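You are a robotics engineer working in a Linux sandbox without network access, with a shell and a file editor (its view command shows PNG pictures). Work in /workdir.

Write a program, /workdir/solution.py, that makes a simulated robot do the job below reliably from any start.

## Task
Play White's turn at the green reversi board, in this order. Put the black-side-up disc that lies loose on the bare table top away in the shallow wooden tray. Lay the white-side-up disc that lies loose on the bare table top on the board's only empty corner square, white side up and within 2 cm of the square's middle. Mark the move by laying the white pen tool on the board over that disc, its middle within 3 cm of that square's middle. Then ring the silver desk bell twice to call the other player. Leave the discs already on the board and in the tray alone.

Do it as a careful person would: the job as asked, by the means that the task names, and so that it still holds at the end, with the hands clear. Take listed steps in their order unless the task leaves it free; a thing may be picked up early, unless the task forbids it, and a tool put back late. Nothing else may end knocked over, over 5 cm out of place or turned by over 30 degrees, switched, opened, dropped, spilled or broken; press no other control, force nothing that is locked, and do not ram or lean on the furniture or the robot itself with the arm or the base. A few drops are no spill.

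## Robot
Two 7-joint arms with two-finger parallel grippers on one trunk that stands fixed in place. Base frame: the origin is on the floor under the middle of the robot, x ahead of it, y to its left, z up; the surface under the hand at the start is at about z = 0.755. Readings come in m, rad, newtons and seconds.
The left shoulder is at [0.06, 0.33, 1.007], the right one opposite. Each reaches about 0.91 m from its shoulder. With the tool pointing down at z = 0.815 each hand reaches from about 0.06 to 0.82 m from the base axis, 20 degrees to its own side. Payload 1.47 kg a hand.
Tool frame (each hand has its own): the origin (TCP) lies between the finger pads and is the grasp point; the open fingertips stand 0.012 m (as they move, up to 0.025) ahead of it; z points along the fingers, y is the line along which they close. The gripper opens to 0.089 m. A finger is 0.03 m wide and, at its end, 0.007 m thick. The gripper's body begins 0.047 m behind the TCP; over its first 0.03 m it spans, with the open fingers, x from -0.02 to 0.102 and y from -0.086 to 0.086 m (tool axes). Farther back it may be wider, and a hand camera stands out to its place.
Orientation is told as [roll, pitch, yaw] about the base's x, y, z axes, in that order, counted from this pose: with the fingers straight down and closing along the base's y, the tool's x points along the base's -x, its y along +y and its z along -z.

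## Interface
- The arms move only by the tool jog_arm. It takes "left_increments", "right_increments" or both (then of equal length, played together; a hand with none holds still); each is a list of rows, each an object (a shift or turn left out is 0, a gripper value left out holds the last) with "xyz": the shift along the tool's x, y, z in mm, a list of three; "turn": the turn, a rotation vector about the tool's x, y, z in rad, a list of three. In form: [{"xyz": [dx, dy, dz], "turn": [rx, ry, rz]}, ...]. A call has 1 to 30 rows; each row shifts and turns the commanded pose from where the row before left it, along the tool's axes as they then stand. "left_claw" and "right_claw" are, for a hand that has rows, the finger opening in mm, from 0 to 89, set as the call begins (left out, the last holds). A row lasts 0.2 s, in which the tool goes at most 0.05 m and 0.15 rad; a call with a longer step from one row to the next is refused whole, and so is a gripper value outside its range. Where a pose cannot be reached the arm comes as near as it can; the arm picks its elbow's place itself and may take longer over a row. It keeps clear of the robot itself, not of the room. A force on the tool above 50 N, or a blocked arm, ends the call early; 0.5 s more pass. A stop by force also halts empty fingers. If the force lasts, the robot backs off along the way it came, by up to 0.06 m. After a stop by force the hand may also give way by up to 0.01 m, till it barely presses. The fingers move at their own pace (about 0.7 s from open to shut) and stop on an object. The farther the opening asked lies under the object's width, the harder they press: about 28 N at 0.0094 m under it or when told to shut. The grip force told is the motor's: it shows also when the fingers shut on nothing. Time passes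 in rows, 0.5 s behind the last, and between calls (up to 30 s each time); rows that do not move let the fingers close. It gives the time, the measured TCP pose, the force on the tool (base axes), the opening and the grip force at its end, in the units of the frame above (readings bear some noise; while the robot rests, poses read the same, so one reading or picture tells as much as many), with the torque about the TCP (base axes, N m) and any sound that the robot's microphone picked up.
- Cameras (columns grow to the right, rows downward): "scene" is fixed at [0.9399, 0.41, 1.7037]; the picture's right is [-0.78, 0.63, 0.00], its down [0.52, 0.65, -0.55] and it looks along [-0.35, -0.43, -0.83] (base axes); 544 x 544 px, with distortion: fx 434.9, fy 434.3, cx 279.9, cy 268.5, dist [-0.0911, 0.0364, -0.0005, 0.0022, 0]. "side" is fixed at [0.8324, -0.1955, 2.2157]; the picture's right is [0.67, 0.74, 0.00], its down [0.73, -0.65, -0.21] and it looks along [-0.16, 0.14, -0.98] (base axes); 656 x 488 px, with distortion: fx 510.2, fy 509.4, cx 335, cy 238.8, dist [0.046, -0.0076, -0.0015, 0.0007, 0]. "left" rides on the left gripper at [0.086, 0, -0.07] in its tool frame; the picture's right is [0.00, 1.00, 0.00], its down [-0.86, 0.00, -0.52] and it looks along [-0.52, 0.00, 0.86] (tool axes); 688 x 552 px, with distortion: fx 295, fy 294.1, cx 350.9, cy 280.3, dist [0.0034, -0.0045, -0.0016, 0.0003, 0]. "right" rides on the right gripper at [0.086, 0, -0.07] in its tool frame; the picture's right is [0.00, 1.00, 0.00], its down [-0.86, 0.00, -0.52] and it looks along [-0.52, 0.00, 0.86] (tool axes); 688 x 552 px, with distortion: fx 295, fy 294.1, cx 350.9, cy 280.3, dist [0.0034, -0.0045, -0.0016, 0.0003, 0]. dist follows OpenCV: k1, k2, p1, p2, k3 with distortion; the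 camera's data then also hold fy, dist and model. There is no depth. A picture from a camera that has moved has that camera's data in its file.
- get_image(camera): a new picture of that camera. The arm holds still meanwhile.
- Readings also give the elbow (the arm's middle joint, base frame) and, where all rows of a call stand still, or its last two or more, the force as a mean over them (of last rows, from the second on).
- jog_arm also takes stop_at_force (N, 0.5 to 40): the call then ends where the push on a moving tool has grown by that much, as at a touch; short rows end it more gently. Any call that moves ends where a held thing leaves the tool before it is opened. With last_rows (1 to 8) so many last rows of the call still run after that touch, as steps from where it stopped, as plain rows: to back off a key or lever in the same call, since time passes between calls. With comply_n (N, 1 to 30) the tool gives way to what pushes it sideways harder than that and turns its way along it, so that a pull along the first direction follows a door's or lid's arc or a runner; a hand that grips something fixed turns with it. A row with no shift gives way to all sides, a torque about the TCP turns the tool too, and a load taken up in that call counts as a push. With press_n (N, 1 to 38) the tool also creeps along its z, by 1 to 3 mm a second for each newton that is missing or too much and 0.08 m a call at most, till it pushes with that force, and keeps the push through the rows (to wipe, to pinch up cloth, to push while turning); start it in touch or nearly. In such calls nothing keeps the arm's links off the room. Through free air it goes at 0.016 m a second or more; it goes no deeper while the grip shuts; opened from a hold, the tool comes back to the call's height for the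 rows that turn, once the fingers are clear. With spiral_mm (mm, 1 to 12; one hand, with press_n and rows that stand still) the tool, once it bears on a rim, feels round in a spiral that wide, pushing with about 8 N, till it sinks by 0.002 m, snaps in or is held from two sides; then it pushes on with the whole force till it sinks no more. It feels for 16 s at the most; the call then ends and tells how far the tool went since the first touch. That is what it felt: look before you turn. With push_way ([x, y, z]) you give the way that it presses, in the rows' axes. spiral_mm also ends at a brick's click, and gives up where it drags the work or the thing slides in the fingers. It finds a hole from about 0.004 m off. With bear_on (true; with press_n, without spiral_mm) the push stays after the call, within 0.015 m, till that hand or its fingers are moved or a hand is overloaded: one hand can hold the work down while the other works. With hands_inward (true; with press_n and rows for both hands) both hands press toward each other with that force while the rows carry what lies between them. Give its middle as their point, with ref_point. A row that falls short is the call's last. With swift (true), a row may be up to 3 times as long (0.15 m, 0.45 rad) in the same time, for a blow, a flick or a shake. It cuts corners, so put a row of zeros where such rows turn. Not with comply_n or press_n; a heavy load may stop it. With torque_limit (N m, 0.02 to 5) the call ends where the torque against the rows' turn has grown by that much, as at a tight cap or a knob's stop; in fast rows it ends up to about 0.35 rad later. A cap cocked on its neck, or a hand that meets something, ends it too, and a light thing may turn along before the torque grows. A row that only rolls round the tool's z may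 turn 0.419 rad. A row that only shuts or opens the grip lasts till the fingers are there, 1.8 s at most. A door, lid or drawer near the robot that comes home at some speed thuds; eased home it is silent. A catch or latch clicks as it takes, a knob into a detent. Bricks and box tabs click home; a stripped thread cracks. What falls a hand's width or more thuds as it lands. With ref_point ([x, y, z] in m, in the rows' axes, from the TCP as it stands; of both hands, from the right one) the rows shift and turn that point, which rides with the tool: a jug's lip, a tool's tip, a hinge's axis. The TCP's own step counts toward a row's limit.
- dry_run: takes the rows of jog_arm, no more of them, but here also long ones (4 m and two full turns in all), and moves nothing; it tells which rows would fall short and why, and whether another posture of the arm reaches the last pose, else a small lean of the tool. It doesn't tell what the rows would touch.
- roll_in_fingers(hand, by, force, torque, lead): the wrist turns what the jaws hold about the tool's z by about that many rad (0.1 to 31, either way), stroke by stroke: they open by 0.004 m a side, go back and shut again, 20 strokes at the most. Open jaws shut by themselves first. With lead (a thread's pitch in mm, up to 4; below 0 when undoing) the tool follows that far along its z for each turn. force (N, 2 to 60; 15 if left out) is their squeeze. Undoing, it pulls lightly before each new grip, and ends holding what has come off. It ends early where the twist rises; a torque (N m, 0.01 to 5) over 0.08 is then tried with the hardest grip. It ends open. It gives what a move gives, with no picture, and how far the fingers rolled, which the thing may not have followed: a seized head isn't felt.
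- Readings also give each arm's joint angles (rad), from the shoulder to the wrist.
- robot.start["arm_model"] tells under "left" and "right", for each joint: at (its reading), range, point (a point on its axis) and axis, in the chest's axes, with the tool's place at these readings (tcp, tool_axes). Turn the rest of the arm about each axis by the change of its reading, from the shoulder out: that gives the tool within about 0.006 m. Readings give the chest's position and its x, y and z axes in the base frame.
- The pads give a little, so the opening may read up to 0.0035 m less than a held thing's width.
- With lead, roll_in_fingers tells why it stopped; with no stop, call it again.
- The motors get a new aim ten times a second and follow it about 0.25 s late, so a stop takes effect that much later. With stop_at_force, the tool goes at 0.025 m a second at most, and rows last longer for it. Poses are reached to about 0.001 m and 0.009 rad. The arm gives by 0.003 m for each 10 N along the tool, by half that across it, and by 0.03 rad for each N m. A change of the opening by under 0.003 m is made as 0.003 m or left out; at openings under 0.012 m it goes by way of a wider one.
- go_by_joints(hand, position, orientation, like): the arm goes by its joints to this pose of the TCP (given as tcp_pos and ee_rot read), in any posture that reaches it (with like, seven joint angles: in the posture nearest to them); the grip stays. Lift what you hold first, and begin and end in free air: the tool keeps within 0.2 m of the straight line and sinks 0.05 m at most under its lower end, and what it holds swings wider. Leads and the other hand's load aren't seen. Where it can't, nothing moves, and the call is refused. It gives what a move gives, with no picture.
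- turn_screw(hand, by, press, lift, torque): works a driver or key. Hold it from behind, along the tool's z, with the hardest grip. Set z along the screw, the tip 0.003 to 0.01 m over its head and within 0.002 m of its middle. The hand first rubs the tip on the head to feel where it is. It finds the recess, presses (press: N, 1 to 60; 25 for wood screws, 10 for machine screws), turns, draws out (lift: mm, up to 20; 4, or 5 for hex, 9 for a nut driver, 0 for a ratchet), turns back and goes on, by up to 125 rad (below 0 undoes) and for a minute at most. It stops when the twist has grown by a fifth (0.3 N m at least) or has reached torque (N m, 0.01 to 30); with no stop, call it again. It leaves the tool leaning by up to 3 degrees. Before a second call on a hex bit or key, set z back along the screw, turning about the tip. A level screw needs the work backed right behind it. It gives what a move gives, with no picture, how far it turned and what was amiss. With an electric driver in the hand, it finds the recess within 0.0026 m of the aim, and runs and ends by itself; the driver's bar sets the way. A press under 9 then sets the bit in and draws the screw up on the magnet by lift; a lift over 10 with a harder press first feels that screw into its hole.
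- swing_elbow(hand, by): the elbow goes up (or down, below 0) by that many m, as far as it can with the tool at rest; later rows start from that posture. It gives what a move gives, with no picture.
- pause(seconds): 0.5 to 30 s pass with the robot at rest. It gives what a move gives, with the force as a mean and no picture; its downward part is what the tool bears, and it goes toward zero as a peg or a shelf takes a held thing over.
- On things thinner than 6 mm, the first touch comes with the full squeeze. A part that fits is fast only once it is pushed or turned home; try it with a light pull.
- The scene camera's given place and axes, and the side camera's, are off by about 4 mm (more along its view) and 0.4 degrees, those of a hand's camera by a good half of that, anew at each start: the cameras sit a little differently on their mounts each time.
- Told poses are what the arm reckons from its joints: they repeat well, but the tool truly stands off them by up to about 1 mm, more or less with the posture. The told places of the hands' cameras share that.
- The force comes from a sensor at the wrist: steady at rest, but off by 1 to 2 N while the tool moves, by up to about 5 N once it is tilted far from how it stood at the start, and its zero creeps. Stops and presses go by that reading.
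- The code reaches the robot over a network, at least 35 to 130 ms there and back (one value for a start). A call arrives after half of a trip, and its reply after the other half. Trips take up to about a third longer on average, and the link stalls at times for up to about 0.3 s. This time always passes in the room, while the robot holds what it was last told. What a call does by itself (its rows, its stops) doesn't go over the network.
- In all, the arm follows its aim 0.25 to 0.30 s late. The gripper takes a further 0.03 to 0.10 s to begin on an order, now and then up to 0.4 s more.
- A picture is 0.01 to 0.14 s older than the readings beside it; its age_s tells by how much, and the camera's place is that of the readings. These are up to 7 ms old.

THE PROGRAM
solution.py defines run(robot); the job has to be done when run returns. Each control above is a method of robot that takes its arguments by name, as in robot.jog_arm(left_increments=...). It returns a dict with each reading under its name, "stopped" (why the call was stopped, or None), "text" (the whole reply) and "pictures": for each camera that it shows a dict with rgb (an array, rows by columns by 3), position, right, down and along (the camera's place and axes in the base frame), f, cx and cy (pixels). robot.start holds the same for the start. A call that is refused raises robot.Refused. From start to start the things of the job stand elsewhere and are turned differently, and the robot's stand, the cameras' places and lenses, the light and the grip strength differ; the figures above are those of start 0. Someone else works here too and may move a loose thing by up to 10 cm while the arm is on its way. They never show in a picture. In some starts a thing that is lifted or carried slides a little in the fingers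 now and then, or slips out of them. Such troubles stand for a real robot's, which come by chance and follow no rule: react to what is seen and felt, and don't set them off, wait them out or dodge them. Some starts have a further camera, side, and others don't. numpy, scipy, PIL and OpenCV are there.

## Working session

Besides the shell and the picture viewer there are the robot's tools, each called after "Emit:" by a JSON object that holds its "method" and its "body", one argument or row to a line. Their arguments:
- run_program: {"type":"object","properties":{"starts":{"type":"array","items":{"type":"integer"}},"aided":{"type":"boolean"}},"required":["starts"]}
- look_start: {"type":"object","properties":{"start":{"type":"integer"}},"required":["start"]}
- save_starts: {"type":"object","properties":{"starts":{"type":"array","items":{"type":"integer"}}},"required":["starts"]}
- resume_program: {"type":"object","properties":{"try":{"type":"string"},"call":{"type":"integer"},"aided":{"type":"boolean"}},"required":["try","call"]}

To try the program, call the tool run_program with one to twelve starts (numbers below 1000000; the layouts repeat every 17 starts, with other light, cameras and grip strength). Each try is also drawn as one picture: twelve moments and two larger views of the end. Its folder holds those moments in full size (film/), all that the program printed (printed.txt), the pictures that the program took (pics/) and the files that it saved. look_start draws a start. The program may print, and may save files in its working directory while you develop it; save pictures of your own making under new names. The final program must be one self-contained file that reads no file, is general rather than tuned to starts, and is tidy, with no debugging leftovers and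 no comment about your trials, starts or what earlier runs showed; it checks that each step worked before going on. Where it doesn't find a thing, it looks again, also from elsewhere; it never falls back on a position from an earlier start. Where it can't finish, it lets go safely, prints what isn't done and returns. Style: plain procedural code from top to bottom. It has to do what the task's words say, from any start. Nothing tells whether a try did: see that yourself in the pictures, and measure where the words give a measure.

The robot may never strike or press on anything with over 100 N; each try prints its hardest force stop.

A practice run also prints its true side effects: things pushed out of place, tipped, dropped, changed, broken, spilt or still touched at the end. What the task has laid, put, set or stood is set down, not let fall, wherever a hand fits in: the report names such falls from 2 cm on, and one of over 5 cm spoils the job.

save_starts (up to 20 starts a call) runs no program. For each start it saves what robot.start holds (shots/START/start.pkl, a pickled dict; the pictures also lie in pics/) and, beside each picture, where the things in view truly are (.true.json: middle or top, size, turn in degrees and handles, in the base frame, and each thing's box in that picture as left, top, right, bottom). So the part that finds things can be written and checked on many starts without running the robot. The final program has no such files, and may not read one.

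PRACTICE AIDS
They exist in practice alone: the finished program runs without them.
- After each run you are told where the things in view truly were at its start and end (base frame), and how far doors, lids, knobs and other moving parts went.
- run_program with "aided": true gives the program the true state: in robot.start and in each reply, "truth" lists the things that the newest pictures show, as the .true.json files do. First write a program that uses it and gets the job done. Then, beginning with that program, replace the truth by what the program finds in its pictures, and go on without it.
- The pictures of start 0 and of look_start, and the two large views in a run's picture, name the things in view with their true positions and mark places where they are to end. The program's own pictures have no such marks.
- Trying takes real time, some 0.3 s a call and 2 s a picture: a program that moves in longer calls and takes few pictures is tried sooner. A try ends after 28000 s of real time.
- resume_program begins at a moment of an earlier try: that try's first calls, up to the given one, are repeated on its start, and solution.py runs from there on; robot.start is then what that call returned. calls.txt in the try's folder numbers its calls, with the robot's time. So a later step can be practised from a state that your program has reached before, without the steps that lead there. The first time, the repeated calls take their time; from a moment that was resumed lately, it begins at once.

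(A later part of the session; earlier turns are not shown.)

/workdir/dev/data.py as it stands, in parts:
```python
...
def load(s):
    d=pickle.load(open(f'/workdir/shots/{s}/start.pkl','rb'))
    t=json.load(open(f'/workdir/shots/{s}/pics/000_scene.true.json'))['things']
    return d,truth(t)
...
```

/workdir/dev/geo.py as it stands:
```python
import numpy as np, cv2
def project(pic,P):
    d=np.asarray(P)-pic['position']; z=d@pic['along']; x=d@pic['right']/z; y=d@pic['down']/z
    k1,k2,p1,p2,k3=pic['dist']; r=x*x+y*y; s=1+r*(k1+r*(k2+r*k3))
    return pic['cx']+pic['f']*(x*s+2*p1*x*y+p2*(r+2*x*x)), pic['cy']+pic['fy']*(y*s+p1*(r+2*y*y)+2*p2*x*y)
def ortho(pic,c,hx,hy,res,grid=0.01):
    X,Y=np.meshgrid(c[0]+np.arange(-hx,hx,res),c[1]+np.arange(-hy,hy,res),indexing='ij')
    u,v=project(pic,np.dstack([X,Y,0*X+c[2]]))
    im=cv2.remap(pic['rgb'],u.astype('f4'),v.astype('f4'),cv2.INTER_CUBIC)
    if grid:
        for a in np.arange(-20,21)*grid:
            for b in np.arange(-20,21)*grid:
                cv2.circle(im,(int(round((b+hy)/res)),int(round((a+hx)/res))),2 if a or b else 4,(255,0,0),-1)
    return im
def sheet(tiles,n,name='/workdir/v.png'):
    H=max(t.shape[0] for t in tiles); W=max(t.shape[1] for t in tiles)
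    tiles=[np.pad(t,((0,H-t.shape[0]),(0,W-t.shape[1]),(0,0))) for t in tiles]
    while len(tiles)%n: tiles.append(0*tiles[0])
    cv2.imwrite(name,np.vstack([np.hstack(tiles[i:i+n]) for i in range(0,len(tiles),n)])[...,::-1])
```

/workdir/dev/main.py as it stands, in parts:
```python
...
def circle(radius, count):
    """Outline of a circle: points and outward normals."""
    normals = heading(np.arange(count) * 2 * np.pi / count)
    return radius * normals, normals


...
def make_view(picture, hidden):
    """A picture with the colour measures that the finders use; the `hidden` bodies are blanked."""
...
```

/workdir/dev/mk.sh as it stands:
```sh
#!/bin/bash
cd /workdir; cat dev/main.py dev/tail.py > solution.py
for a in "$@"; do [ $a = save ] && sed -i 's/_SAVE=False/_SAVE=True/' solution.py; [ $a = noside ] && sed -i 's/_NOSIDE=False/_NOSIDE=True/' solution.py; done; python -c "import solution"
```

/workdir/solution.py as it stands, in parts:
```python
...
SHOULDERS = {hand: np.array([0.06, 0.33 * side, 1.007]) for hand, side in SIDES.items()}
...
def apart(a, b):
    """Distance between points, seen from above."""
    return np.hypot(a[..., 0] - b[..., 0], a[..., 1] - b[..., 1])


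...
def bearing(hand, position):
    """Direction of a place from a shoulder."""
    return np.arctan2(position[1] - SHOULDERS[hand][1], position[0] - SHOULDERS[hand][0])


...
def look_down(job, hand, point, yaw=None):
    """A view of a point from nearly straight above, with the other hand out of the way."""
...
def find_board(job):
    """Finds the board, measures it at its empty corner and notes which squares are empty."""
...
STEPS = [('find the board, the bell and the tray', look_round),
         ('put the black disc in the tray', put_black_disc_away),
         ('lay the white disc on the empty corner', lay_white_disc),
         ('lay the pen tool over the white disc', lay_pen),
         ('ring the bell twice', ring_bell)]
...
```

Emit:
{"method": "run_program", "body": {
  "starts": [103,104,105,107,109,112,113,114],
  "aided": true
}}

```text
start 103: the program ran to its end; ended at 188 s after 137 calls; force stops 0; side effects: none; picture: runs/013_start103/film.png
truly, at the start (base frame, m): reversi disc middle [0.371, 0.164, 0.728], turned 162.0 degrees; disc tray top [0.545, 0.2, 0.729], turned -90.0 degrees; reversi disc middle [0.395, 0.056, 0.728], turned 80.0 degrees; board square a eight top [0.603, -0.053, 0.778], turned -90.0 degrees; pen tool middle [0.333, -0.013, 0.73], turned -90.0 degrees; reversi board middle [0.75, -0.2, 0.769], turned -90.0 degrees; bell plunger middle [0.74, 0.17, 0.783], slid to -0.0 (shut 0.0, open 0.005); reversi disc middle [0.602, -0.139, 0.781], turned 78.0 degrees; reversi disc middle [0.601, -0.178, 0.781], turned -171.0 degrees; reversi disc middle [0.604, -0.221, 0.781], turned -60.0 degrees; reversi disc middle [0.643, -0.137, 0.781], turned -70.0 degrees; reversi disc middle [0.645, -0.093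, 0.781], turned 179.0 degrees; reversi disc middle [0.644, -0.18, 0.781], turned 41.0 degrees; reversi disc middle [0.601, -0.263, 0.781], turned -23.0 degrees; reversi disc middle [0.645, -0.219, 0.781], turned 115.0 degrees; reversi disc middle [0.563, 0.25, 0.733], turned -90.0 degrees
truly, at the end (base frame, m): reversi disc middle [0.568, 0.2, 0.733], turned 159.0 degrees; disc tray top [0.545, 0.2, 0.729], turned -90.0 degrees; reversi disc middle [0.609, -0.053, 0.781], turned 81.0 degrees; board square a eight top [0.603, -0.053, 0.778], turned -90.0 degrees; pen tool middle [0.606, -0.046, 0.79], turned -90.0 degrees; reversi board middle [0.75, -0.2, 0.769], turned -90.0 degrees; bell plunger middle [0.74, 0.17, 0.783], slid to -0.0 (shut 0.0, open 0.005); hand gel cap middle [0.508, -0.58, 0.805], turned -70.0 degrees; hand gel bottle middle [0.508, -0.58, 0.764], turned -70.0 degrees; tablet middle [0.608, -0.607, 0.801], turned -118.0 degrees; tablet volume plus key middle [0.623, -0.669, 0.839], slid to -0.0 (shut 0.0, open 0.001); tablet volume minus key middle [0.632, -0.653, 0.839], slid to -0.0 (shut 0.0, open 0.001); tablet power key middle [0.611, -0.692, 0.839], slid to -0.0 (shut 0.0, open 0.001); tablet stand middle [0.608, -0.607, 0.775], turned -118.0 degrees; reversi disc middle [0.605, -0.349, 0.781], turned 88.0 degrees; black clock key middle [0.352, -0.846, 0.779], slid to -0.0 (shut 0.0, open 0.004)
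truly, parts that move: bell plunger slides from 0 (shut) to 5 (open) mm: -0 at the start, -0 to 4.7 on the way, -0 at the end; black clock key slides from 0 (shut) to 4 (open) mm: -0 at the start, -0 to -0 on the way, -0 at the end; zero key slides from 0 (shut) to 2 (open) mm: -0 at the start, -0 to -0 on the way, -0 at the end; count key slides from 0 (shut) to 3 (open) mm: -0 at the start, -0 to -0 on the way, -0 at the end; tablet volume plus key slides from 0 (shut) to 1 (open) mm: -0 at the start, -0 to -0 on the way, -0 at the end; tablet power key slides from 0 (shut) to 1 (open) mm: -0 at the start, -0 to -0 on the way, -0 at the end; tablet volume minus key slides from 0 (shut) to 1 (open) mm: -0 at the start, -0 to -0 on the way, -0 at the end
White's turn is played.

start 104: the program ran to its end; ended at 184 s after 145 calls; force stops 0; side effects: none; picture: runs/013_start104/film.png
truly, at the start (base frame, m): reversi disc middle [0.349, 0.104, 0.728], turned -145.0 degrees; disc tray top [0.545, 0.2, 0.729], turned -90.0 degrees; reversi disc middle [0.39, 0.05, 0.728], turned -90.0 degrees; board square a eight top [0.603, -0.053, 0.778], turned -90.0 degrees; pen tool middle [0.315, -0.026, 0.73], turned -90.0 degrees; reversi board middle [0.75, -0.2, 0.769], turned -90.0 degrees; bell plunger middle [0.74, 0.17, 0.783], slid to -0.0 (shut 0.0, open 0.005); reversi disc middle [0.601, -0.178, 0.781], turned -171.0 degrees; reversi disc middle [0.602, -0.139, 0.781], turned 78.0 degrees; reversi disc middle [0.604, -0.221, 0.781], turned -60.0 degrees; reversi disc middle [0.601, -0.263, 0.781], turned -23.0 degrees; reversi disc middle [0.644, -0.18, 0.781], turned 41.0 degrees; reversi disc middle [0.643, -0.137, 0.781],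 turned -70.0 degrees; reversi disc middle [0.645, -0.219, 0.781], turned 115.0 degrees; reversi disc middle [0.645, -0.093, 0.781], turned 179.0 degrees; reversi disc middle [0.603, -0.304, 0.781], turned 51.0 degrees
truly, at the end (base frame, m): reversi disc middle [0.568, 0.199, 0.733], turned -145.0 degrees; disc tray top [0.545, 0.2, 0.729], turned -90.0 degrees; reversi disc middle [0.609, -0.053, 0.781], turned -89.0 degrees; board square a eight top [0.603, -0.053, 0.778], turned -90.0 degrees; pen tool middle [0.607, -0.048, 0.79], turned -90.0 degrees; reversi board middle [0.75, -0.2, 0.769], turned -90.0 degrees; bell plunger middle [0.74, 0.17, 0.783], slid to -0.0 (shut 0.0, open 0.005); hand gel cap middle [0.508, -0.58, 0.805], turned -70.0 degrees; hand gel bottle middle [0.508, -0.58, 0.764], turned -70.0 degrees; tablet middle [0.608, -0.607, 0.801], turned -118.0 degrees; tablet volume plus key middle [0.623, -0.669, 0.839], slid to -0.0 (shut 0.0, open 0.001); tablet volume minus key middle [0.632, -0.653, 0.839], slid to -0.0 (shut 0.0, open 0.001); tablet stand middle [0.608, -0.607, 0.775], turned -118.0 degrees; reversi disc middle [0.605, -0.349, 0.781], turned 88.0 degrees; black clock key middle [0.352, -0.846, 0.779], slid to -0.0 (shut 0.0, open 0.004); reversi disc middle [0.603, -0.304, 0.781], turned 51.0 degrees
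truly, parts that move: bell plunger slides from 0 (shut) to 5 (open) mm: -0 at the start, -0 to 4.9 on the way, -0 at the end; black clock key slides from 0 (shut) to 4 (open) mm: -0 at the start, -0 to -0 on the way, -0 at the end; zero key slides from 0 (shut) to 2 (open) mm: -0 at the start, -0 to -0 on the way, -0 at the end; count key slides from 0 (shut) to 3 (open) mm: -0 at the start, -0 to -0 on the way, -0 at the end; tablet volume plus key slides from 0 (shut) to 1 (open) mm: -0 at the start, -0 to -0 on the way, -0 at the end; tablet volume minus key slides from 0 (shut) to 1 (open) mm: -0 at the start, -0 to -0 on the way, -0 at the end
White's turn is played.

start 105: the program ran to its end; ended at 186 s after 143 calls; force stops 0; side effects: none; picture: runs/013_start105/film.png
truly, at the start (base frame, m): reversi disc middle [0.312, 0.094, 0.728], turned 158.0 degrees; disc tray top [0.545, 0.15, 0.729], turned -90.0 degrees; reversi disc middle [0.39, 0.0, 0.728], turned -90.0 degrees; board square a eight top [0.603, -0.103, 0.778], turned -90.0 degrees; pen tool middle [0.294, -0.071, 0.73], turned -90.0 degrees; reversi board middle [0.75, -0.25, 0.769], turned -90.0 degrees; bell plunger middle [0.74, 0.12, 0.783], slid to -0.0 (shut 0.0, open 0.005); reversi disc middle [0.563, 0.2, 0.733], turned -90.0 degrees; disc tray middle [0.545, 0.15, 0.733], turned -90.0 degrees; reversi disc middle [0.529, 0.15, 0.733], turned -40.0 degrees; reversi disc middle [0.562, 0.1, 0.733], turned 10.0 degrees; reversi disc middle [0.602, -0.189, 0.781], turned 78.0 degrees; desk bell middle [0.74, 0.12, 0.749], turned -90.0 degrees; reversi disc middle [0.601, -0.228, 0.781], turned -171.0 degrees; reversi disc middle [0.604, -0.271,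 0.781], turned -60.0 degrees; reversi disc middle [0.643, -0.187, 0.781], turned -70.0 degrees
truly, at the end (base frame, m): reversi disc middle [0.567, 0.152, 0.733], turned 158.0 degrees; disc tray top [0.545, 0.15, 0.729], turned -90.0 degrees; reversi disc middle [0.61, -0.103, 0.781], turned -89.0 degrees; board square a eight top [0.603, -0.103, 0.778], turned -90.0 degrees; pen tool middle [0.608, -0.096, 0.79], turned -90.0 degrees; reversi board middle [0.75, -0.25, 0.769], turned -90.0 degrees; bell plunger middle [0.74, 0.12, 0.783], slid to -0.0 (shut 0.0, open 0.005); hand gel cap middle [0.508, -0.63, 0.805], turned -70.0 degrees; hand gel bottle middle [0.508, -0.63, 0.764], turned -70.0 degrees; tablet middle [0.608, -0.657, 0.801], turned -118.0 degrees; reversi disc middle [0.605, -0.399, 0.781], turned 88.0 degrees; reversi disc middle [0.603, -0.354, 0.781], turned 51.0 degrees; tablet stand middle [0.608, -0.657, 0.775], turned -118.0 degrees; reversi disc middle [0.646, -0.4, 0.781], turned -77.0 degrees; reversi disc middle [0.601, -0.313, 0.781], turned -23.0 degrees; reversi disc middle [0.645, -0.357, 0.781], turned 14.0 degrees
truly, parts that move: bell plunger slides from 0 (shut) to 5 (open) mm: -0 at the start, -0 to 4.8 on the way, -0 at the end; tablet volume minus key slides from 0 (shut) to 1 (open) mm: -0 at the start, -0 to -0 on the way, -0 at the end; tablet volume plus key slides from 0 (shut) to 1 (open) mm: -0 at the start, -0 to -0 on the way, -0 at the end; zero key slides from 0 (shut) to 2 (open) mm: -0 at the start, -0 to -0 on the way, -0 at the end; count key slides from 0 (shut) to 3 (open) mm: -0 at the start, -0 to -0 on the way, -0 at the end; tablet power key slides from 0 (shut) to 1 (open) mm: -0 at the start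, -0 to -0 on the way, -0 at the end
White's turn is played.

start 107: the program ran to its end; ended at 208 s after 161 calls; force stops 0; side effects: none; picture: runs/013_start107/film.png
truly, at the start (base frame, m): reversi disc middle [0.448, 0.172, 0.728], turned -108.0 degrees; disc tray top [0.595, 0.2, 0.729], turned -90.0 degrees; reversi disc middle [0.443, 0.027, 0.728], turned -19.0 degrees; board square a eight top [0.653, -0.053, 0.778], turned -90.0 degrees; pen tool middle [0.372, -0.011, 0.73], turned -90.0 degrees; reversi board middle [0.8, -0.2, 0.769], turned -90.0 degrees; bell plunger middle [0.79, 0.17, 0.783], slid to -0.0 (shut 0.0, open 0.005); reversi disc middle [0.652, -0.139, 0.781], turned 78.0 degrees; reversi disc middle [0.651, -0.178, 0.781], turned -171.0 degrees; reversi disc middle [0.695, -0.093, 0.781], turned 179.0 degrees; reversi disc middle [0.613, 0.25, 0.733], turned -90.0 degrees; reversi disc middle [0.579, 0.2, 0.733], turned -40.0 degrees; reversi disc middle [0.693, -0.137, 0.781], turned -70.0 degrees; reversi disc middle [0.654, -0.221, 0.781], turned -60.0 degrees; disc tray middle [0.595, 0.2, 0.733], turned -90.0 degrees; reversi disc middle [0.694, -0.18, 0.781], turned 41.0 degrees
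truly, at the end (base frame, m): reversi disc middle [0.617, 0.2, 0.733], turned -109.0 degrees; disc tray top [0.595, 0.2, 0.729], turned -90.0 degrees; reversi disc middle [0.659, -0.053, 0.781], turned -19.0 degrees; board square a eight top [0.653, -0.053, 0.778], turned -90.0 degrees; pen tool middle [0.658, -0.047, 0.79], turned -90.0 degrees; reversi board middle [0.8, -0.2, 0.769], turned -90.0 degrees; bell plunger middle [0.791, 0.17, 0.783], slid to -0.0 (shut 0.0, open 0.005); hand gel cap middle [0.558, -0.58, 0.805], turned -70.0 degrees; hand gel bottle middle [0.558, -0.58, 0.764], turned -70.0 degrees; tablet middle [0.658, -0.607, 0.801], turned -118.0 degrees; black clock key middle [0.402, -0.846, 0.779], slid to -0.0 (shut 0.0, open 0.004); tablet stand middle [0.658, -0.607, 0.775], turned -118.0 degrees; reversi disc middle [0.655, -0.349, 0.781], turned 88.0 degrees; clock pause key middle [0.411, -0.887, 0.778], slid to -0.0 (shut 0.0, open 0.002); clock power switch middle [0.385, -0.895, 0.781], slid to 0.0 (shut 0.0, open 0.018); reversi disc middle [0.653, -0.304, 0.781], turned 51.0 degrees
truly, parts that move: bell plunger slides from 0 (shut) to 5 (open) mm: -0 at the start, -0 to 4.8 on the way, -0 at the end; black clock key slides from 0 (shut) to 4 (open) mm: -0 at the start, -0 to -0 on the way, -0 at the end; clock pause key slides from 0 (shut) to 2 (open) mm: -0 at the start, -0 to -0 on the way, -0 at the end; clock power switch slides from 0 (shut) to 18 (open) mm: 0 at the start, 0 to 0 on the way, 0 at the end; zero key slides from 0 (shut) to 2 (open) mm: -0 at the start, -0 to -0 on the way, -0 at the end; count key slides from 0 (shut) to 3 (open) mm: -0 at the start, -0 to -0 on the way, -0 at the end
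White's turn is played.

start 109: the program ran to its end; ended at 222 s after 158 calls; force stops 0; side effects: none; picture: runs/013_start109/film.png
truly, at the start (base frame, m): reversi disc middle [0.39, 0.11, 0.728], turned -90.0 degrees; disc tray top [0.545, 0.15, 0.729], turned -90.0 degrees; reversi disc middle [0.425, 0.032, 0.728], turned -82.0 degrees; board square a eight top [0.603, -0.103, 0.778], turned -90.0 degrees; pen tool middle [0.353, -0.051, 0.73], turned -90.0 degrees; reversi board middle [0.75, -0.25, 0.769], turned -90.0 degrees; bell plunger middle [0.74, 0.12, 0.783], slid to -0.0 (shut 0.0, open 0.005); reversi disc middle [0.602, -0.189, 0.781], turned 78.0 degrees; reversi disc middle [0.601, -0.228, 0.781], turned -171.0 degrees; reversi disc middle [0.529, 0.15, 0.733], turned -40.0 degrees; reversi disc middle [0.645, -0.143, 0.781], turned 179.0 degrees; reversi disc middle [0.643, -0.187, 0.781], turned -70.0 degrees; disc tray middle [0.545, 0.15, 0.733], turned -90.0 degrees; reversi disc middle [0.563, 0.2, 0.733], turned -90.0 degrees; reversi disc middle [0.604, -0.271, 0.781], turned -60.0 degrees; reversi disc middle [0.644, -0.23, 0.781], turned 41.0 degrees
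truly, at the end (base frame, m): reversi disc middle [0.568, 0.151, 0.733], turned -90.0 degrees; disc tray top [0.545, 0.15, 0.729], turned -90.0 degrees; reversi disc middle [0.609, -0.103, 0.781], turned -82.0 degrees; board square a eight top [0.603, -0.103, 0.778], turned -90.0 degrees; pen tool middle [0.608, -0.097, 0.79], turned -90.0 degrees; reversi board middle [0.75, -0.25, 0.769], turned -90.0 degrees; bell plunger middle [0.74, 0.12, 0.783], slid to -0.0 (shut 0.0, open 0.005); hand gel cap middle [0.508, -0.63, 0.805], turned -70.0 degrees; hand gel bottle middle [0.508, -0.63, 0.764], turned -70.0 degrees; tablet middle [0.608, -0.657, 0.801], turned -118.0 degrees; reversi disc middle [0.605, -0.399, 0.781], turned 88.0 degrees; reversi disc middle [0.603, -0.354, 0.781], turned 51.0 degrees; tablet stand middle [0.608, -0.657, 0.775], turned -118.0 degrees; reversi disc middle [0.646, -0.4, 0.781], turned -77.0 degrees; reversi disc middle [0.601, -0.313, 0.781], turned -23.0 degrees; reversi disc middle [0.645, -0.357, 0.781], turned 14.0 degrees
truly, parts that move: bell plunger slides from 0 (shut) to 5 (open) mm: -0 at the start, -0 to 4.8 on the way, -0 at the end; count key slides from 0 (shut) to 3 (open) mm: -0 at the start, -0 to -0 on the way, -0 at the end; zero key slides from 0 (shut) to 2 (open) mm: -0 at the start, -0 to -0 on the way, -0 at the end; tablet volume minus key slides from 0 (shut) to 1 (open) mm: -0 at the start, -0 to -0 on the way, -0 at the end; tablet volume plus key slides from 0 (shut) to 1 (open) mm: -0 at the start, -0 to -0 on the way, -0 at the end; tablet power key slides from 0 (shut) to 1 (open) mm: -0 at the start, -0 to -0 on the way, -0 at the end; black clock key slides from 0 (shut) to 4 (open) mm: -0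 at the start, -0 to -0 on the way, -0 at the end; white score peg slides from 0 (shut) to 136 (open) mm: -0 at the start, -0 to -0 on the way, -0 at the end
White's turn is played.

start 112: the program ran to its end; ended at 187 s after 134 calls; force stops 0; side effects: none; picture: runs/013_start112/film.png
truly, at the start (base frame, m): reversi disc middle [0.381, 0.132, 0.728], turned 2.0 degrees; disc tray top [0.545, 0.15, 0.729], turned -90.0 degrees; reversi disc middle [0.448, 0.031, 0.728], turned 123.0 degrees; board square a eight top [0.603, -0.103, 0.778], turned -90.0 degrees; pen tool middle [0.276, -0.07, 0.73], turned -90.0 degrees; reversi board middle [0.75, -0.25, 0.769], turned -90.0 degrees; bell plunger middle [0.74, 0.12, 0.783], slid to -0.0 (shut 0.0, open 0.005); reversi disc middle [0.529, 0.15, 0.733], turned -40.0 degrees; reversi disc middle [0.563, 0.2, 0.733], turned -90.0 degrees; disc tray middle [0.545, 0.15, 0.733], turned -90.0 degrees; reversi disc middle [0.562, 0.1, 0.733], turned 10.0 degrees; reversi disc middle [0.602, -0.189, 0.781], turned 78.0 degrees; reversi disc middle [0.601, -0.228, 0.781], turned -171.0 degrees; reversi disc middle [0.604, -0.271, 0.781], turned -60.0 degrees; reversi disc middle [0.643, -0.187, 0.781], turned -70.0 degrees; reversi disc middle [0.645, -0.143, 0.781], turned 179.0 degrees
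truly, at the end (base frame, m): reversi disc middle [0.569, 0.15, 0.733], turned 2.0 degrees; disc tray top [0.545, 0.15, 0.729], turned -90.0 degrees; reversi disc middle [0.609, -0.104, 0.781], turned 100.0 degrees; board square a eight top [0.603, -0.103, 0.778], turned -90.0 degrees; pen tool middle [0.608, -0.096, 0.79], turned -90.0 degrees; reversi board middle [0.75, -0.25, 0.769], turned -90.0 degrees; bell plunger middle [0.74, 0.12, 0.783], slid to -0.0 (shut 0.0, open 0.005); hand gel cap middle [0.508, -0.63, 0.805], turned -70.0 degrees; hand gel bottle middle [0.508, -0.63, 0.764], turned -70.0 degrees; tablet middle [0.608, -0.657, 0.801], turned -118.0 degrees; reversi disc middle [0.605, -0.399, 0.781], turned 88.0 degrees; reversi disc middle [0.603, -0.354, 0.781], turned 51.0 degrees; tablet stand middle [0.608, -0.657, 0.775], turned -118.0 degrees; reversi disc middle [0.646, -0.4, 0.781], turned -77.0 degrees; reversi disc middle [0.601, -0.313, 0.781], turned -23.0 degrees; reversi disc middle [0.645, -0.357, 0.781], turned 14.0 degrees
truly, parts that move: bell plunger slides from 0 (shut) to 5 (open) mm: -0 at the start, -0 to 4.9 on the way, -0 at the end; zero key slides from 0 (shut) to 2 (open) mm: -0 at the start, -0 to -0 on the way, -0 at the end; count key slides from 0 (shut) to 3 (open) mm: -0 at the start, -0 to -0 on the way, -0 at the end
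White's turn is played.

start 113: the program ran to its end; ended at 180 s after 132 calls; force stops 0; side effects: none; picture: runs/013_start113/film.png
truly, at the start (base frame, m): reversi disc middle [0.416, 0.129, 0.728], turned -177.0 degrees; disc tray top [0.545, 0.15, 0.729], turned -90.0 degrees; reversi disc middle [0.394, -0.019, 0.728], turned 109.0 degrees; board square a eight top [0.603, -0.103, 0.778], turned -90.0 degrees; pen tool middle [0.277, -0.058, 0.73], turned -90.0 degrees; reversi board middle [0.75, -0.25, 0.769], turned -90.0 degrees; bell plunger middle [0.74, 0.12, 0.783], slid to -0.0 (shut 0.0, open 0.005); reversi disc middle [0.529, 0.15, 0.733], turned -40.0 degrees; reversi disc middle [0.563, 0.2, 0.733], turned -90.0 degrees; disc tray middle [0.545, 0.15, 0.733], turned -90.0 degrees; reversi disc middle [0.602, -0.189, 0.781], turned 78.0 degrees; reversi disc middle [0.562, 0.1, 0.733], turned 10.0 degrees; reversi disc middle [0.601, -0.228, 0.781], turned -171.0 degrees; reversi disc middle [0.645, -0.143, 0.781], turned 179.0 degrees; reversi disc middle [0.643, -0.186, 0.781], turned -70.0 degrees; reversi disc middle [0.604, -0.27, 0.781], turned -60.0 degrees
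truly, at the end (base frame, m): reversi disc middle [0.566, 0.15, 0.733], turned -177.0 degrees; disc tray top [0.545, 0.15, 0.729], turned -90.0 degrees; reversi disc middle [0.608, -0.103, 0.781], turned 110.0 degrees; board square a eight top [0.603, -0.103, 0.778], turned -90.0 degrees; pen tool middle [0.605, -0.095, 0.79], turned -90.0 degrees; reversi board middle [0.75, -0.25, 0.769], turned -90.0 degrees; bell plunger middle [0.741, 0.12, 0.783], slid to -0.0 (shut 0.0, open 0.005); hand gel cap middle [0.508, -0.63, 0.805], turned -70.0 degrees; hand gel bottle middle [0.508, -0.63, 0.764], turned -70.0 degrees; tablet middle [0.608, -0.656, 0.801], turned -118.0 degrees; reversi disc middle [0.605, -0.399, 0.781], turned 88.0 degrees; reversi disc middle [0.604, -0.354, 0.781], turned 51.0 degrees; tablet stand middle [0.609, -0.657, 0.775], turned -118.0 degrees; reversi disc middle [0.646, -0.399, 0.781], turned -77.0 degrees; reversi disc middle [0.601, -0.313, 0.781], turned -23.0 degrees; reversi disc middle [0.645, -0.357, 0.781], turned 14.0 degrees
truly, parts that move: bell plunger slides from 0 (shut) to 5 (open) mm: -0 at the start, -0 to 4.7 on the way, -0 at the end; zero key slides from 0 (shut) to 2 (open) mm: -0 at the start, -0 to -0 on the way, -0 at the end; count key slides from 0 (shut) to 3 (open) mm: -0 at the start, -0 to -0 on the way, -0 at the end
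White's turn is played.

start 114: the program ran to its end; ended at 178 s after 142 calls; force stops 0; side effects: none; picture: runs/013_start114/film.png
truly, at the start (base frame, m): reversi disc middle [0.41, 0.133, 0.728], turned 93.0 degrees; disc tray top [0.545, 0.15, 0.729], turned -90.0 degrees; reversi disc middle [0.392, -0.026, 0.728], turned 124.0 degrees; board square a eight top [0.603, -0.103, 0.778], turned -90.0 degrees; pen tool middle [0.286, -0.061, 0.73], turned -90.0 degrees; reversi board middle [0.75, -0.25, 0.769], turned -90.0 degrees; bell plunger middle [0.74, 0.12, 0.783], slid to -0.0 (shut 0.0, open 0.005); reversi disc middle [0.563, 0.2, 0.733], turned -90.0 degrees; reversi disc middle [0.529, 0.15, 0.733], turned -40.0 degrees; disc tray middle [0.545, 0.15, 0.733], turned -90.0 degrees; reversi disc middle [0.562, 0.1, 0.733], turned 10.0 degrees; reversi disc middle [0.602, -0.189, 0.781], turned 78.0 degrees; reversi disc middle [0.601, -0.228, 0.781], turned -171.0 degrees; reversi disc middle [0.604, -0.271, 0.781], turned -60.0 degrees; reversi disc middle [0.643, -0.187, 0.781], turned -70.0 degrees; reversi disc middle [0.645, -0.143, 0.781], turned 179.0 degrees
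truly, at the end (base frame, m): reversi disc middle [0.568, 0.149, 0.733], turned 95.0 degrees; disc tray top [0.545, 0.15, 0.729], turned -90.0 degrees; reversi disc middle [0.609, -0.103, 0.781], turned 126.0 degrees; board square a eight top [0.603, -0.103, 0.778], turned -90.0 degrees; pen tool middle [0.608, -0.095, 0.79], turned -90.0 degrees; reversi board middle [0.75, -0.25, 0.769], turned -90.0 degrees; bell plunger middle [0.741, 0.12, 0.783], slid to -0.0 (shut 0.0, open 0.005); hand gel cap middle [0.508, -0.63, 0.805], turned -70.0 degrees; hand gel bottle middle [0.508, -0.63, 0.764], turned -70.0 degrees; tablet middle [0.608, -0.657, 0.801], turned -118.0 degrees; reversi disc middle [0.605, -0.399, 0.781], turned 88.0 degrees; reversi disc middle [0.603, -0.354, 0.781], turned 51.0 degrees; tablet stand middle [0.608, -0.657, 0.775], turned -118.0 degrees; reversi disc middle [0.646, -0.4, 0.781], turned -77.0 degrees; reversi disc middle [0.601, -0.313, 0.781], turned -23.0 degrees; reversi disc middle [0.645, -0.357, 0.781], turned 14.0 degrees
truly, parts that move: bell plunger slides from 0 (shut) to 5 (open) mm: -0 at the start, -0 to 4.9 on the way, -0 at the end; zero key slides from 0 (shut) to 2 (open) mm: -0 at the start, -0 to -0 on the way, -0 at the end; count key slides from 0 (shut) to 3 (open) mm: -0 at the start, -0 to -0 on the way, -0 at the end
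White's turn is played.
```

```bash
cd /workdir/dev && python sm.py 013; grep -h calibrate ../runs/013_*/log.txt | sed 's/<.*> ->//' | tr '\n' ';'; echo; grep -E "TRUTH (black|white|pen)|left the tool|pick_up|carry" ../runs/013_start10[37]/log.txt | cut -c20-170
```

```text
013_start103 188.2 black[23, 0] white[6, 0] pen[3, 7] q7 2.424 clicks 2 sup [0.7, 1, 0.88, 0.9, 0.81]
      60.6 still_there black; 60.6 pick_up black; 65.0 observe tray; 65.0 is_in_tray black
013_start104 183.7 black[23, -1] white[6, 0] pen[4, 5] q7 2.196 clicks 2 sup [0.69, 1, 0.81, 1, 0.79]
      103.5 still_there white; 103.5 pick_up white; 107.5 is_on_corner white
013_start105 185.6 black[22, 2] white[7, 0] pen[5, 7] q7 2.581 clicks 2 sup [0.7, 1, 0.83, 1, 0.81]
      16.9 observe bell
013_start107 208.0 black[22, 0] white[6, 0] pen[5, 6] q7 2.344 clicks 2 sup [1, 1, 0.71, 1, 0.71]
      158.4 g left the tool; the commanded pose is now th; 158.4 carry pen; 162.2 is_over_disc pen
013_start109 222.4 black[23, 1] white[6, 0] pen[5, 6] q7 2.576 clicks 2 sup [0.72, 1, 0.85, 0.79, 0.5]
      137.8 observe pen; 144.5 observe pen; 146.8 observe pen
013_start112 187.4 black[24, 0] white[6, -1] pen[5, 7] q7 1.991 clicks 2 sup [0.72, 1, 0.77, 0.83, 0.81]
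013_start113 180.2 black[21, 0] white[5, 0] pen[2, 8] q7 2.292 clicks 2 sup [0.7, 1, 0.9, 1, 0.81]
013_start114 178.1 black[23, -1] white[6, 0] pen[5, 8] q7 1.99 clicks 2 sup [0.75, 1, 0.79, 0.96, 0.81]
  53.0 calibrate . left  [0.0011, -0.0001, 0.0]; 106.1 calibrate . right  [-0.0, -0.0007, 0.0];  50.4 calibrate . left  [-0.0002, 0.0012, 0.0];  96.6 calibrate . right  [0.0035, 0.0021, 0.0];  57.1 calibrate . left  [0.0046, 0.0051, 0.0]; 106.6 calibrate . right  [0.0007, -0.0012, 0.0];  56.6 calibrate . left  [-0.0024, 0.001, 0.0]; 108.0 calibrate . right  [0.004, -0.0012, 0.0];  53.9 calibrate . left  [0.0006, 0.002, 0.0]; 104.6 calibrate . right  [0.0015, 0.0004, 0.0];  53.8 calibrate . left  [-0.0, -0.0011, 0.0]; 101.9 calibrate . right  [-0.0016, 0.0017, 0.0];  51.7 calibrate . left  [-0.001, -0.0008, 0.0];  95.4 calibrate . right  [0.0009, -0.0012, 0.0];  50.8 calibrate . left  [0.0051, 0.001, 0.0];  96.8 calibrate . right  [-0.0018, -0.0009, 0.0];
3/log.txt:   5.6       TRUTH black [0.371, 0.164, 0.728] yaw 162.0 tilt 0
3/log.txt:   5.6       TRUTH white [0.395, 0.056, 0.728] yaw 80.0 tilt 0
3/log.txt:   5.6       TRUTH pen [0.333, -0.013, 0.73] yaw -90.0 tilt 0
3/log.txt:  60.6       TRUTH black [0.352, 0.225, 0.728] yaw 159.0 tilt 0
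3/log.txt:  60.6 pick_up . left <black [0.37, 0.1636, 0.7246] yaw=0.000 s=1.00> -3.1429 0.0000 True -> False
3/log.txt:  63.6       TRUTH black [0.341, 0.259, 0.728] yaw 159.0 tilt 0
3/log.txt:  74.0 pick_up . left <black [0.3403, 0.259, 0.7246] yaw=0.000 s=1.00> -3.1441 0.0000 True -> True
3/log.txt:  77.2 carry . left black [0.5664, 0.1995, 0.0] 3.1400 -> True
3/log.txt:  83.7       TRUTH black [0.568, 0.2, 0.733] yaw 159.0 tilt 0
3/log.txt: 120.2 pick_up . right <white [0.3948, 0.057, 0.7245] yaw=0.000 s=1.00> -1.5696 0.0000 True -> True
3/log.txt: 123.6 carry . right white [0.6087, -0.0524, 0.7779] -1.5678 -> True
3/log.txt: 130.0       TRUTH white [0.609, -0.053, 0.781] yaw 81.0 tilt 0
3/log.txt: 151.1 pick_up . right <pen [0.3291, 0.008, 0.7246] yaw=4.715 s=1.00> 4.7148 0.0000 True -> True
3/log.txt: 154.7 carry . right pen [0.6026, -0.0349, 0.7779] 4.7163 -> True
3/log.txt: 161.1       TRUTH pen [0.606, -0.046, 0.79] yaw -90.0 tilt 1
7/log.txt:   5.8       TRUTH black [0.448, 0.172, 0.728] yaw -108.0 tilt 0
7/log.txt:   5.8       TRUTH white [0.443, 0.027, 0.728] yaw -19.0 tilt 0
7/log.txt:   5.8       TRUTH pen [0.372, -0.011, 0.73] yaw -90.0 tilt 0
7/log.txt:  71.4 pick_up . left <black [0.448, 0.1703, 0.723] yaw=0.000 s=1.00> -3.1441 0.0000 True -> True
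7/log.txt:  74.0 carry . left black [0.6172, 0.1985, 0.0] 3.1396 -> True
7/log.txt:  80.9       TRUTH black [0.617, 0.2, 0.733] yaw -109.0 tilt 0
7/log.txt: 123.5 pick_up . right <white [0.4439, 0.0261, 0.7245] yaw=0.000 s=1.00> -1.5705 0.0000 True -> True
7/log.txt: 126.7 carry . right white [0.6597, -0.0542, 0.7764] -1.5703 -> True
7/log.txt: 134.2       TRUTH white [0.659, -0.053, 0.781] yaw -19.0 tilt 0
7/log.txt: 154.8 pick_up . right <pen [0.3692, 0.008, 0.7245] yaw=4.714 s=1.00> 4.7117 0.0000 True -> True
7/log.txt: 158.4    jog right 16 [0.6172, -0.0307, 0.8253] [-0.001, 0.002, -1.567] w 0.0 g 20.4 q7 -0.843  stopped in row 15 (right hand): the held thi
7/log.txt: 158.4 carry . right pen [0.6536, -0.0367, 0.7764] 4.7111 -> False
7/log.txt: 161.1       TRUTH pen [0.581, -0.04, 0.762] yaw -92.0 tilt 0
7/log.txt: 171.2 pick_up . right <pen [0.5779, -0.0207, 0.7557] yaw=4.676 s=1.00> 4.6758 0.0000 True -> True
7/log.txt: 172.8 carry . right pen [0.6536, -0.0367, 0.7764] 4.7133 -> True
7/log.txt: 179.9       TRUTH pen [0.658, -0.047, 0.79] yaw -90.0 tilt 1
```

```bash
cd /workdir/dev && awk '$1>128 && $1<185' ../runs/013_start109/log.txt | grep -v " jog " | cut -c1-190; awk '$1<24' ../runs/013_start105/log.txt | grep -E "observe|pic"| cut -c1-150
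```

```text
 128.3    pic 48 right
 128.3 observe . . <white [0.6106, -0.1044, 0.7779] yaw=-0.000 s=0.79> -> <white [0.6104, -0.1043, 0.7779] yaw=0.000 s=0.94>
 128.3 find . white right [0.6097, -0.1037, 0.8249] -> <white [0.6104, -0.1043, 0.7779] yaw=0.000 s=0.94>
 128.3 measure_board . <board [0.7505, -0.2505, 0.7799] yaw=1.571 s=0.00> -> <board [0.7509, -0.25, 0.7802] yaw=1.572 s=0.00>
 128.3 off_corner . . [0.6104, -0.1043, 0.7779] -> [-0.0012, -0.0067]
 128.3 is_on_corner . <white [0.6104, -0.1043, 0.7779] yaw=0.000 s=0.94> -> True
 132.4    pic 49 scene
 132.4    pic 50 right
 132.4    pic 51 left
 137.8    pic 52 right
 137.8 observe . . <pen [0.69, -0.609, 0.7244] yaw=2.749 s=0.00> -> None
 139.6    pic 53 right
 139.6 observe . . <pen [0.66, -0.6, 0.7244] yaw=0.393 s=0.00> -> <pen [0.5561, -0.7609, 0.7244] yaw=1.073 s=0.50>
 142.3    pic 54 right
 142.3 observe . . <pen [0.5561, -0.7609, 0.7244] yaw=1.073 s=0.50> -> <pen [0.5503, -0.6567, 0.7244] yaw=1.073 s=0.81>
 144.5    pic 55 right
 144.5 observe . . <pen [0.5503, -0.6567, 0.7244] yaw=1.073 s=0.81> -> None
 146.8    pic 56 right
 146.8 observe . . <pen [0.627, -0.579, 0.7244] yaw=0.000 s=0.00> -> None
 154.7    pic 57 left
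 158.6    pic 58 left
 162.4    pic 59 left
 170.6    pic 60 right
 170.6 observe . . <pen [0.348, -0.03, 0.7244] yaw=1.571 s=0.00> -> <pen [0.3504, -0.031, 0.7244] yaw=4.714 s=1.00>
 172.5    pic 61 right
 172.5 observe . . <pen [0.3504, -0.031, 0.7244] yaw=4.714 s=1.00> -> <pen [0.3501, -0.031, 0.7244] yaw=4.714 s=1.00>
 172.5 find . pen right -> <pen [0.3501, -0.031, 0.7244] yaw=4.714 s=1.00>
 172.5 plan_grasp . right <pen [0.3501, -0.031, 0.7244] yaw=4.714 s=1.00> [] -> [7.8554,0.0000]
 174.8    pic 62 right
 174.8 observe . . <pen [0.3501, -0.031, 0.7244] yaw=4.714 s=1.00> -> <pen [0.3506, -0.032, 0.7244] yaw=4.712 s=1.00>
 176.6    pic 63 right
 176.6 still_there . right <pen [0.3506, -0.032, 0.7244] yaw=4.712 s=1.00> -> True
 179.7 feel_down . right [0.3506, -0.041, 0.7244] 0.7244 -> 0.7246
 179.7    pic 64 right
 179.7 still_there . right <pen [0.3506, -0.032, 0.7244] yaw=4.712 s=1.00> -> True
 182.6 pick_up . right <pen [0.3506, -0.032, 0.7244] yaw=4.712 s=1.00> 7.8554 0.0000 True -> True
   5.4    pic 1 scene
   5.4    pic 2 right
   5.4    pic 3 left
   9.8    pic 4 right
  13.8    pic 5 scene
  13.8    pic 6 right
  13.8    pic 7 left
  16.9    pic 8 right
  16.9 observe . . <bell [0.171, -0.417, 0.7239] yaw=0.000 s=0.00> -> None
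  23.2    pic 9 left
  23.2 observe . . <bell [0.741, 0.117, 0.7239] yaw=0.000 s=0.00> -> <bell [0.7462, 0.1247, 0.7239] yaw=0.000 s=0.72>
```

```bash
cd /workdir/dev && python - <<'E'
from harness import *
from geo import sheet
T=[]
for n in('49_x_scene','50_x_right','53_x_right','54_x_right'):
    d=pickle.load(open(f'/workdir/runs/013_start109/p{n}.pkl','rb')); im=d['pic']['rgb'].copy(); v=make_view(d['pic'],[])
    for p in([0.69,-0.609],[0.66,-0.6],[0.5561,-0.7609],[0.5503,-0.6567]):
        c,r=project(v,np.array([*p,0.732])); cv2.circle(im,(int(c),int(r)),4,(255,0,255),1)
    T.append(im)
sheet(T,2)
E
```

```text
(no output)
```

View /workdir/v.png

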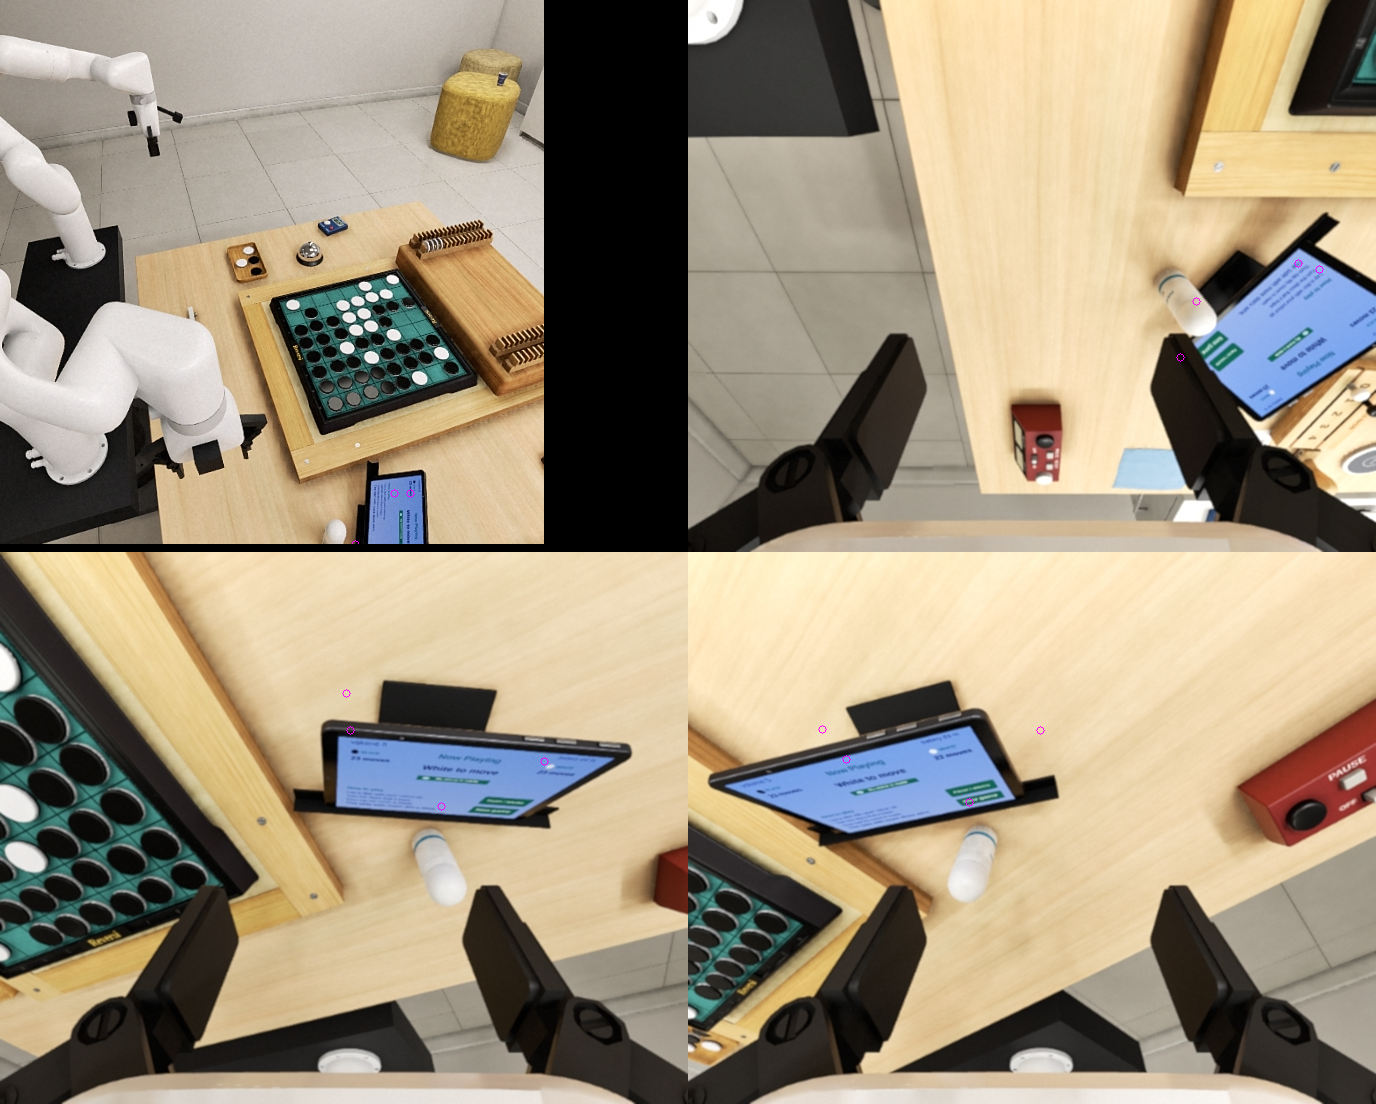

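```bash
cd /workdir/dev && ./mk.sh save && cat >> ../solution.py <<'E'
def _sweep(job):
    find_board(job)
    rng=np.random.default_rng(int(abs(job['now']['left_tcp_pos'][0]*1e6+job['table']*1e6)))
    b=job['board']['middle']
    for hand,pts in(('right',[b[:2]+[-0.15,-0.40],b[:2]+[-0.24,-0.38],b[:2]+[-0.1,-0.36],(0.38,-0.72),(0.18,-0.45),(0.45,-0.42),(0.68,-0.3),(0.22,-0.15)]),('left',[b[:2]+[0.11,0.485],b[:2]+[0.08,0.45],(0.3,0.42),(0.2,0.2),(0.55,0.4),(0.3,0.0)])):
        for p in pts:
            p=np.array([*p,0.72])+[*rng.uniform(-.02,.02,2),0]
            look_down(job,hand,p)
            if apart(p,SHOULDERS[hand])<0.62: look_down(job,hand,p,bearing(hand,p)+np.pi+rng.uniform(-2,2))
STEPS[:]=[('sweep',_sweep)]
E
```

```text
(no output)
```

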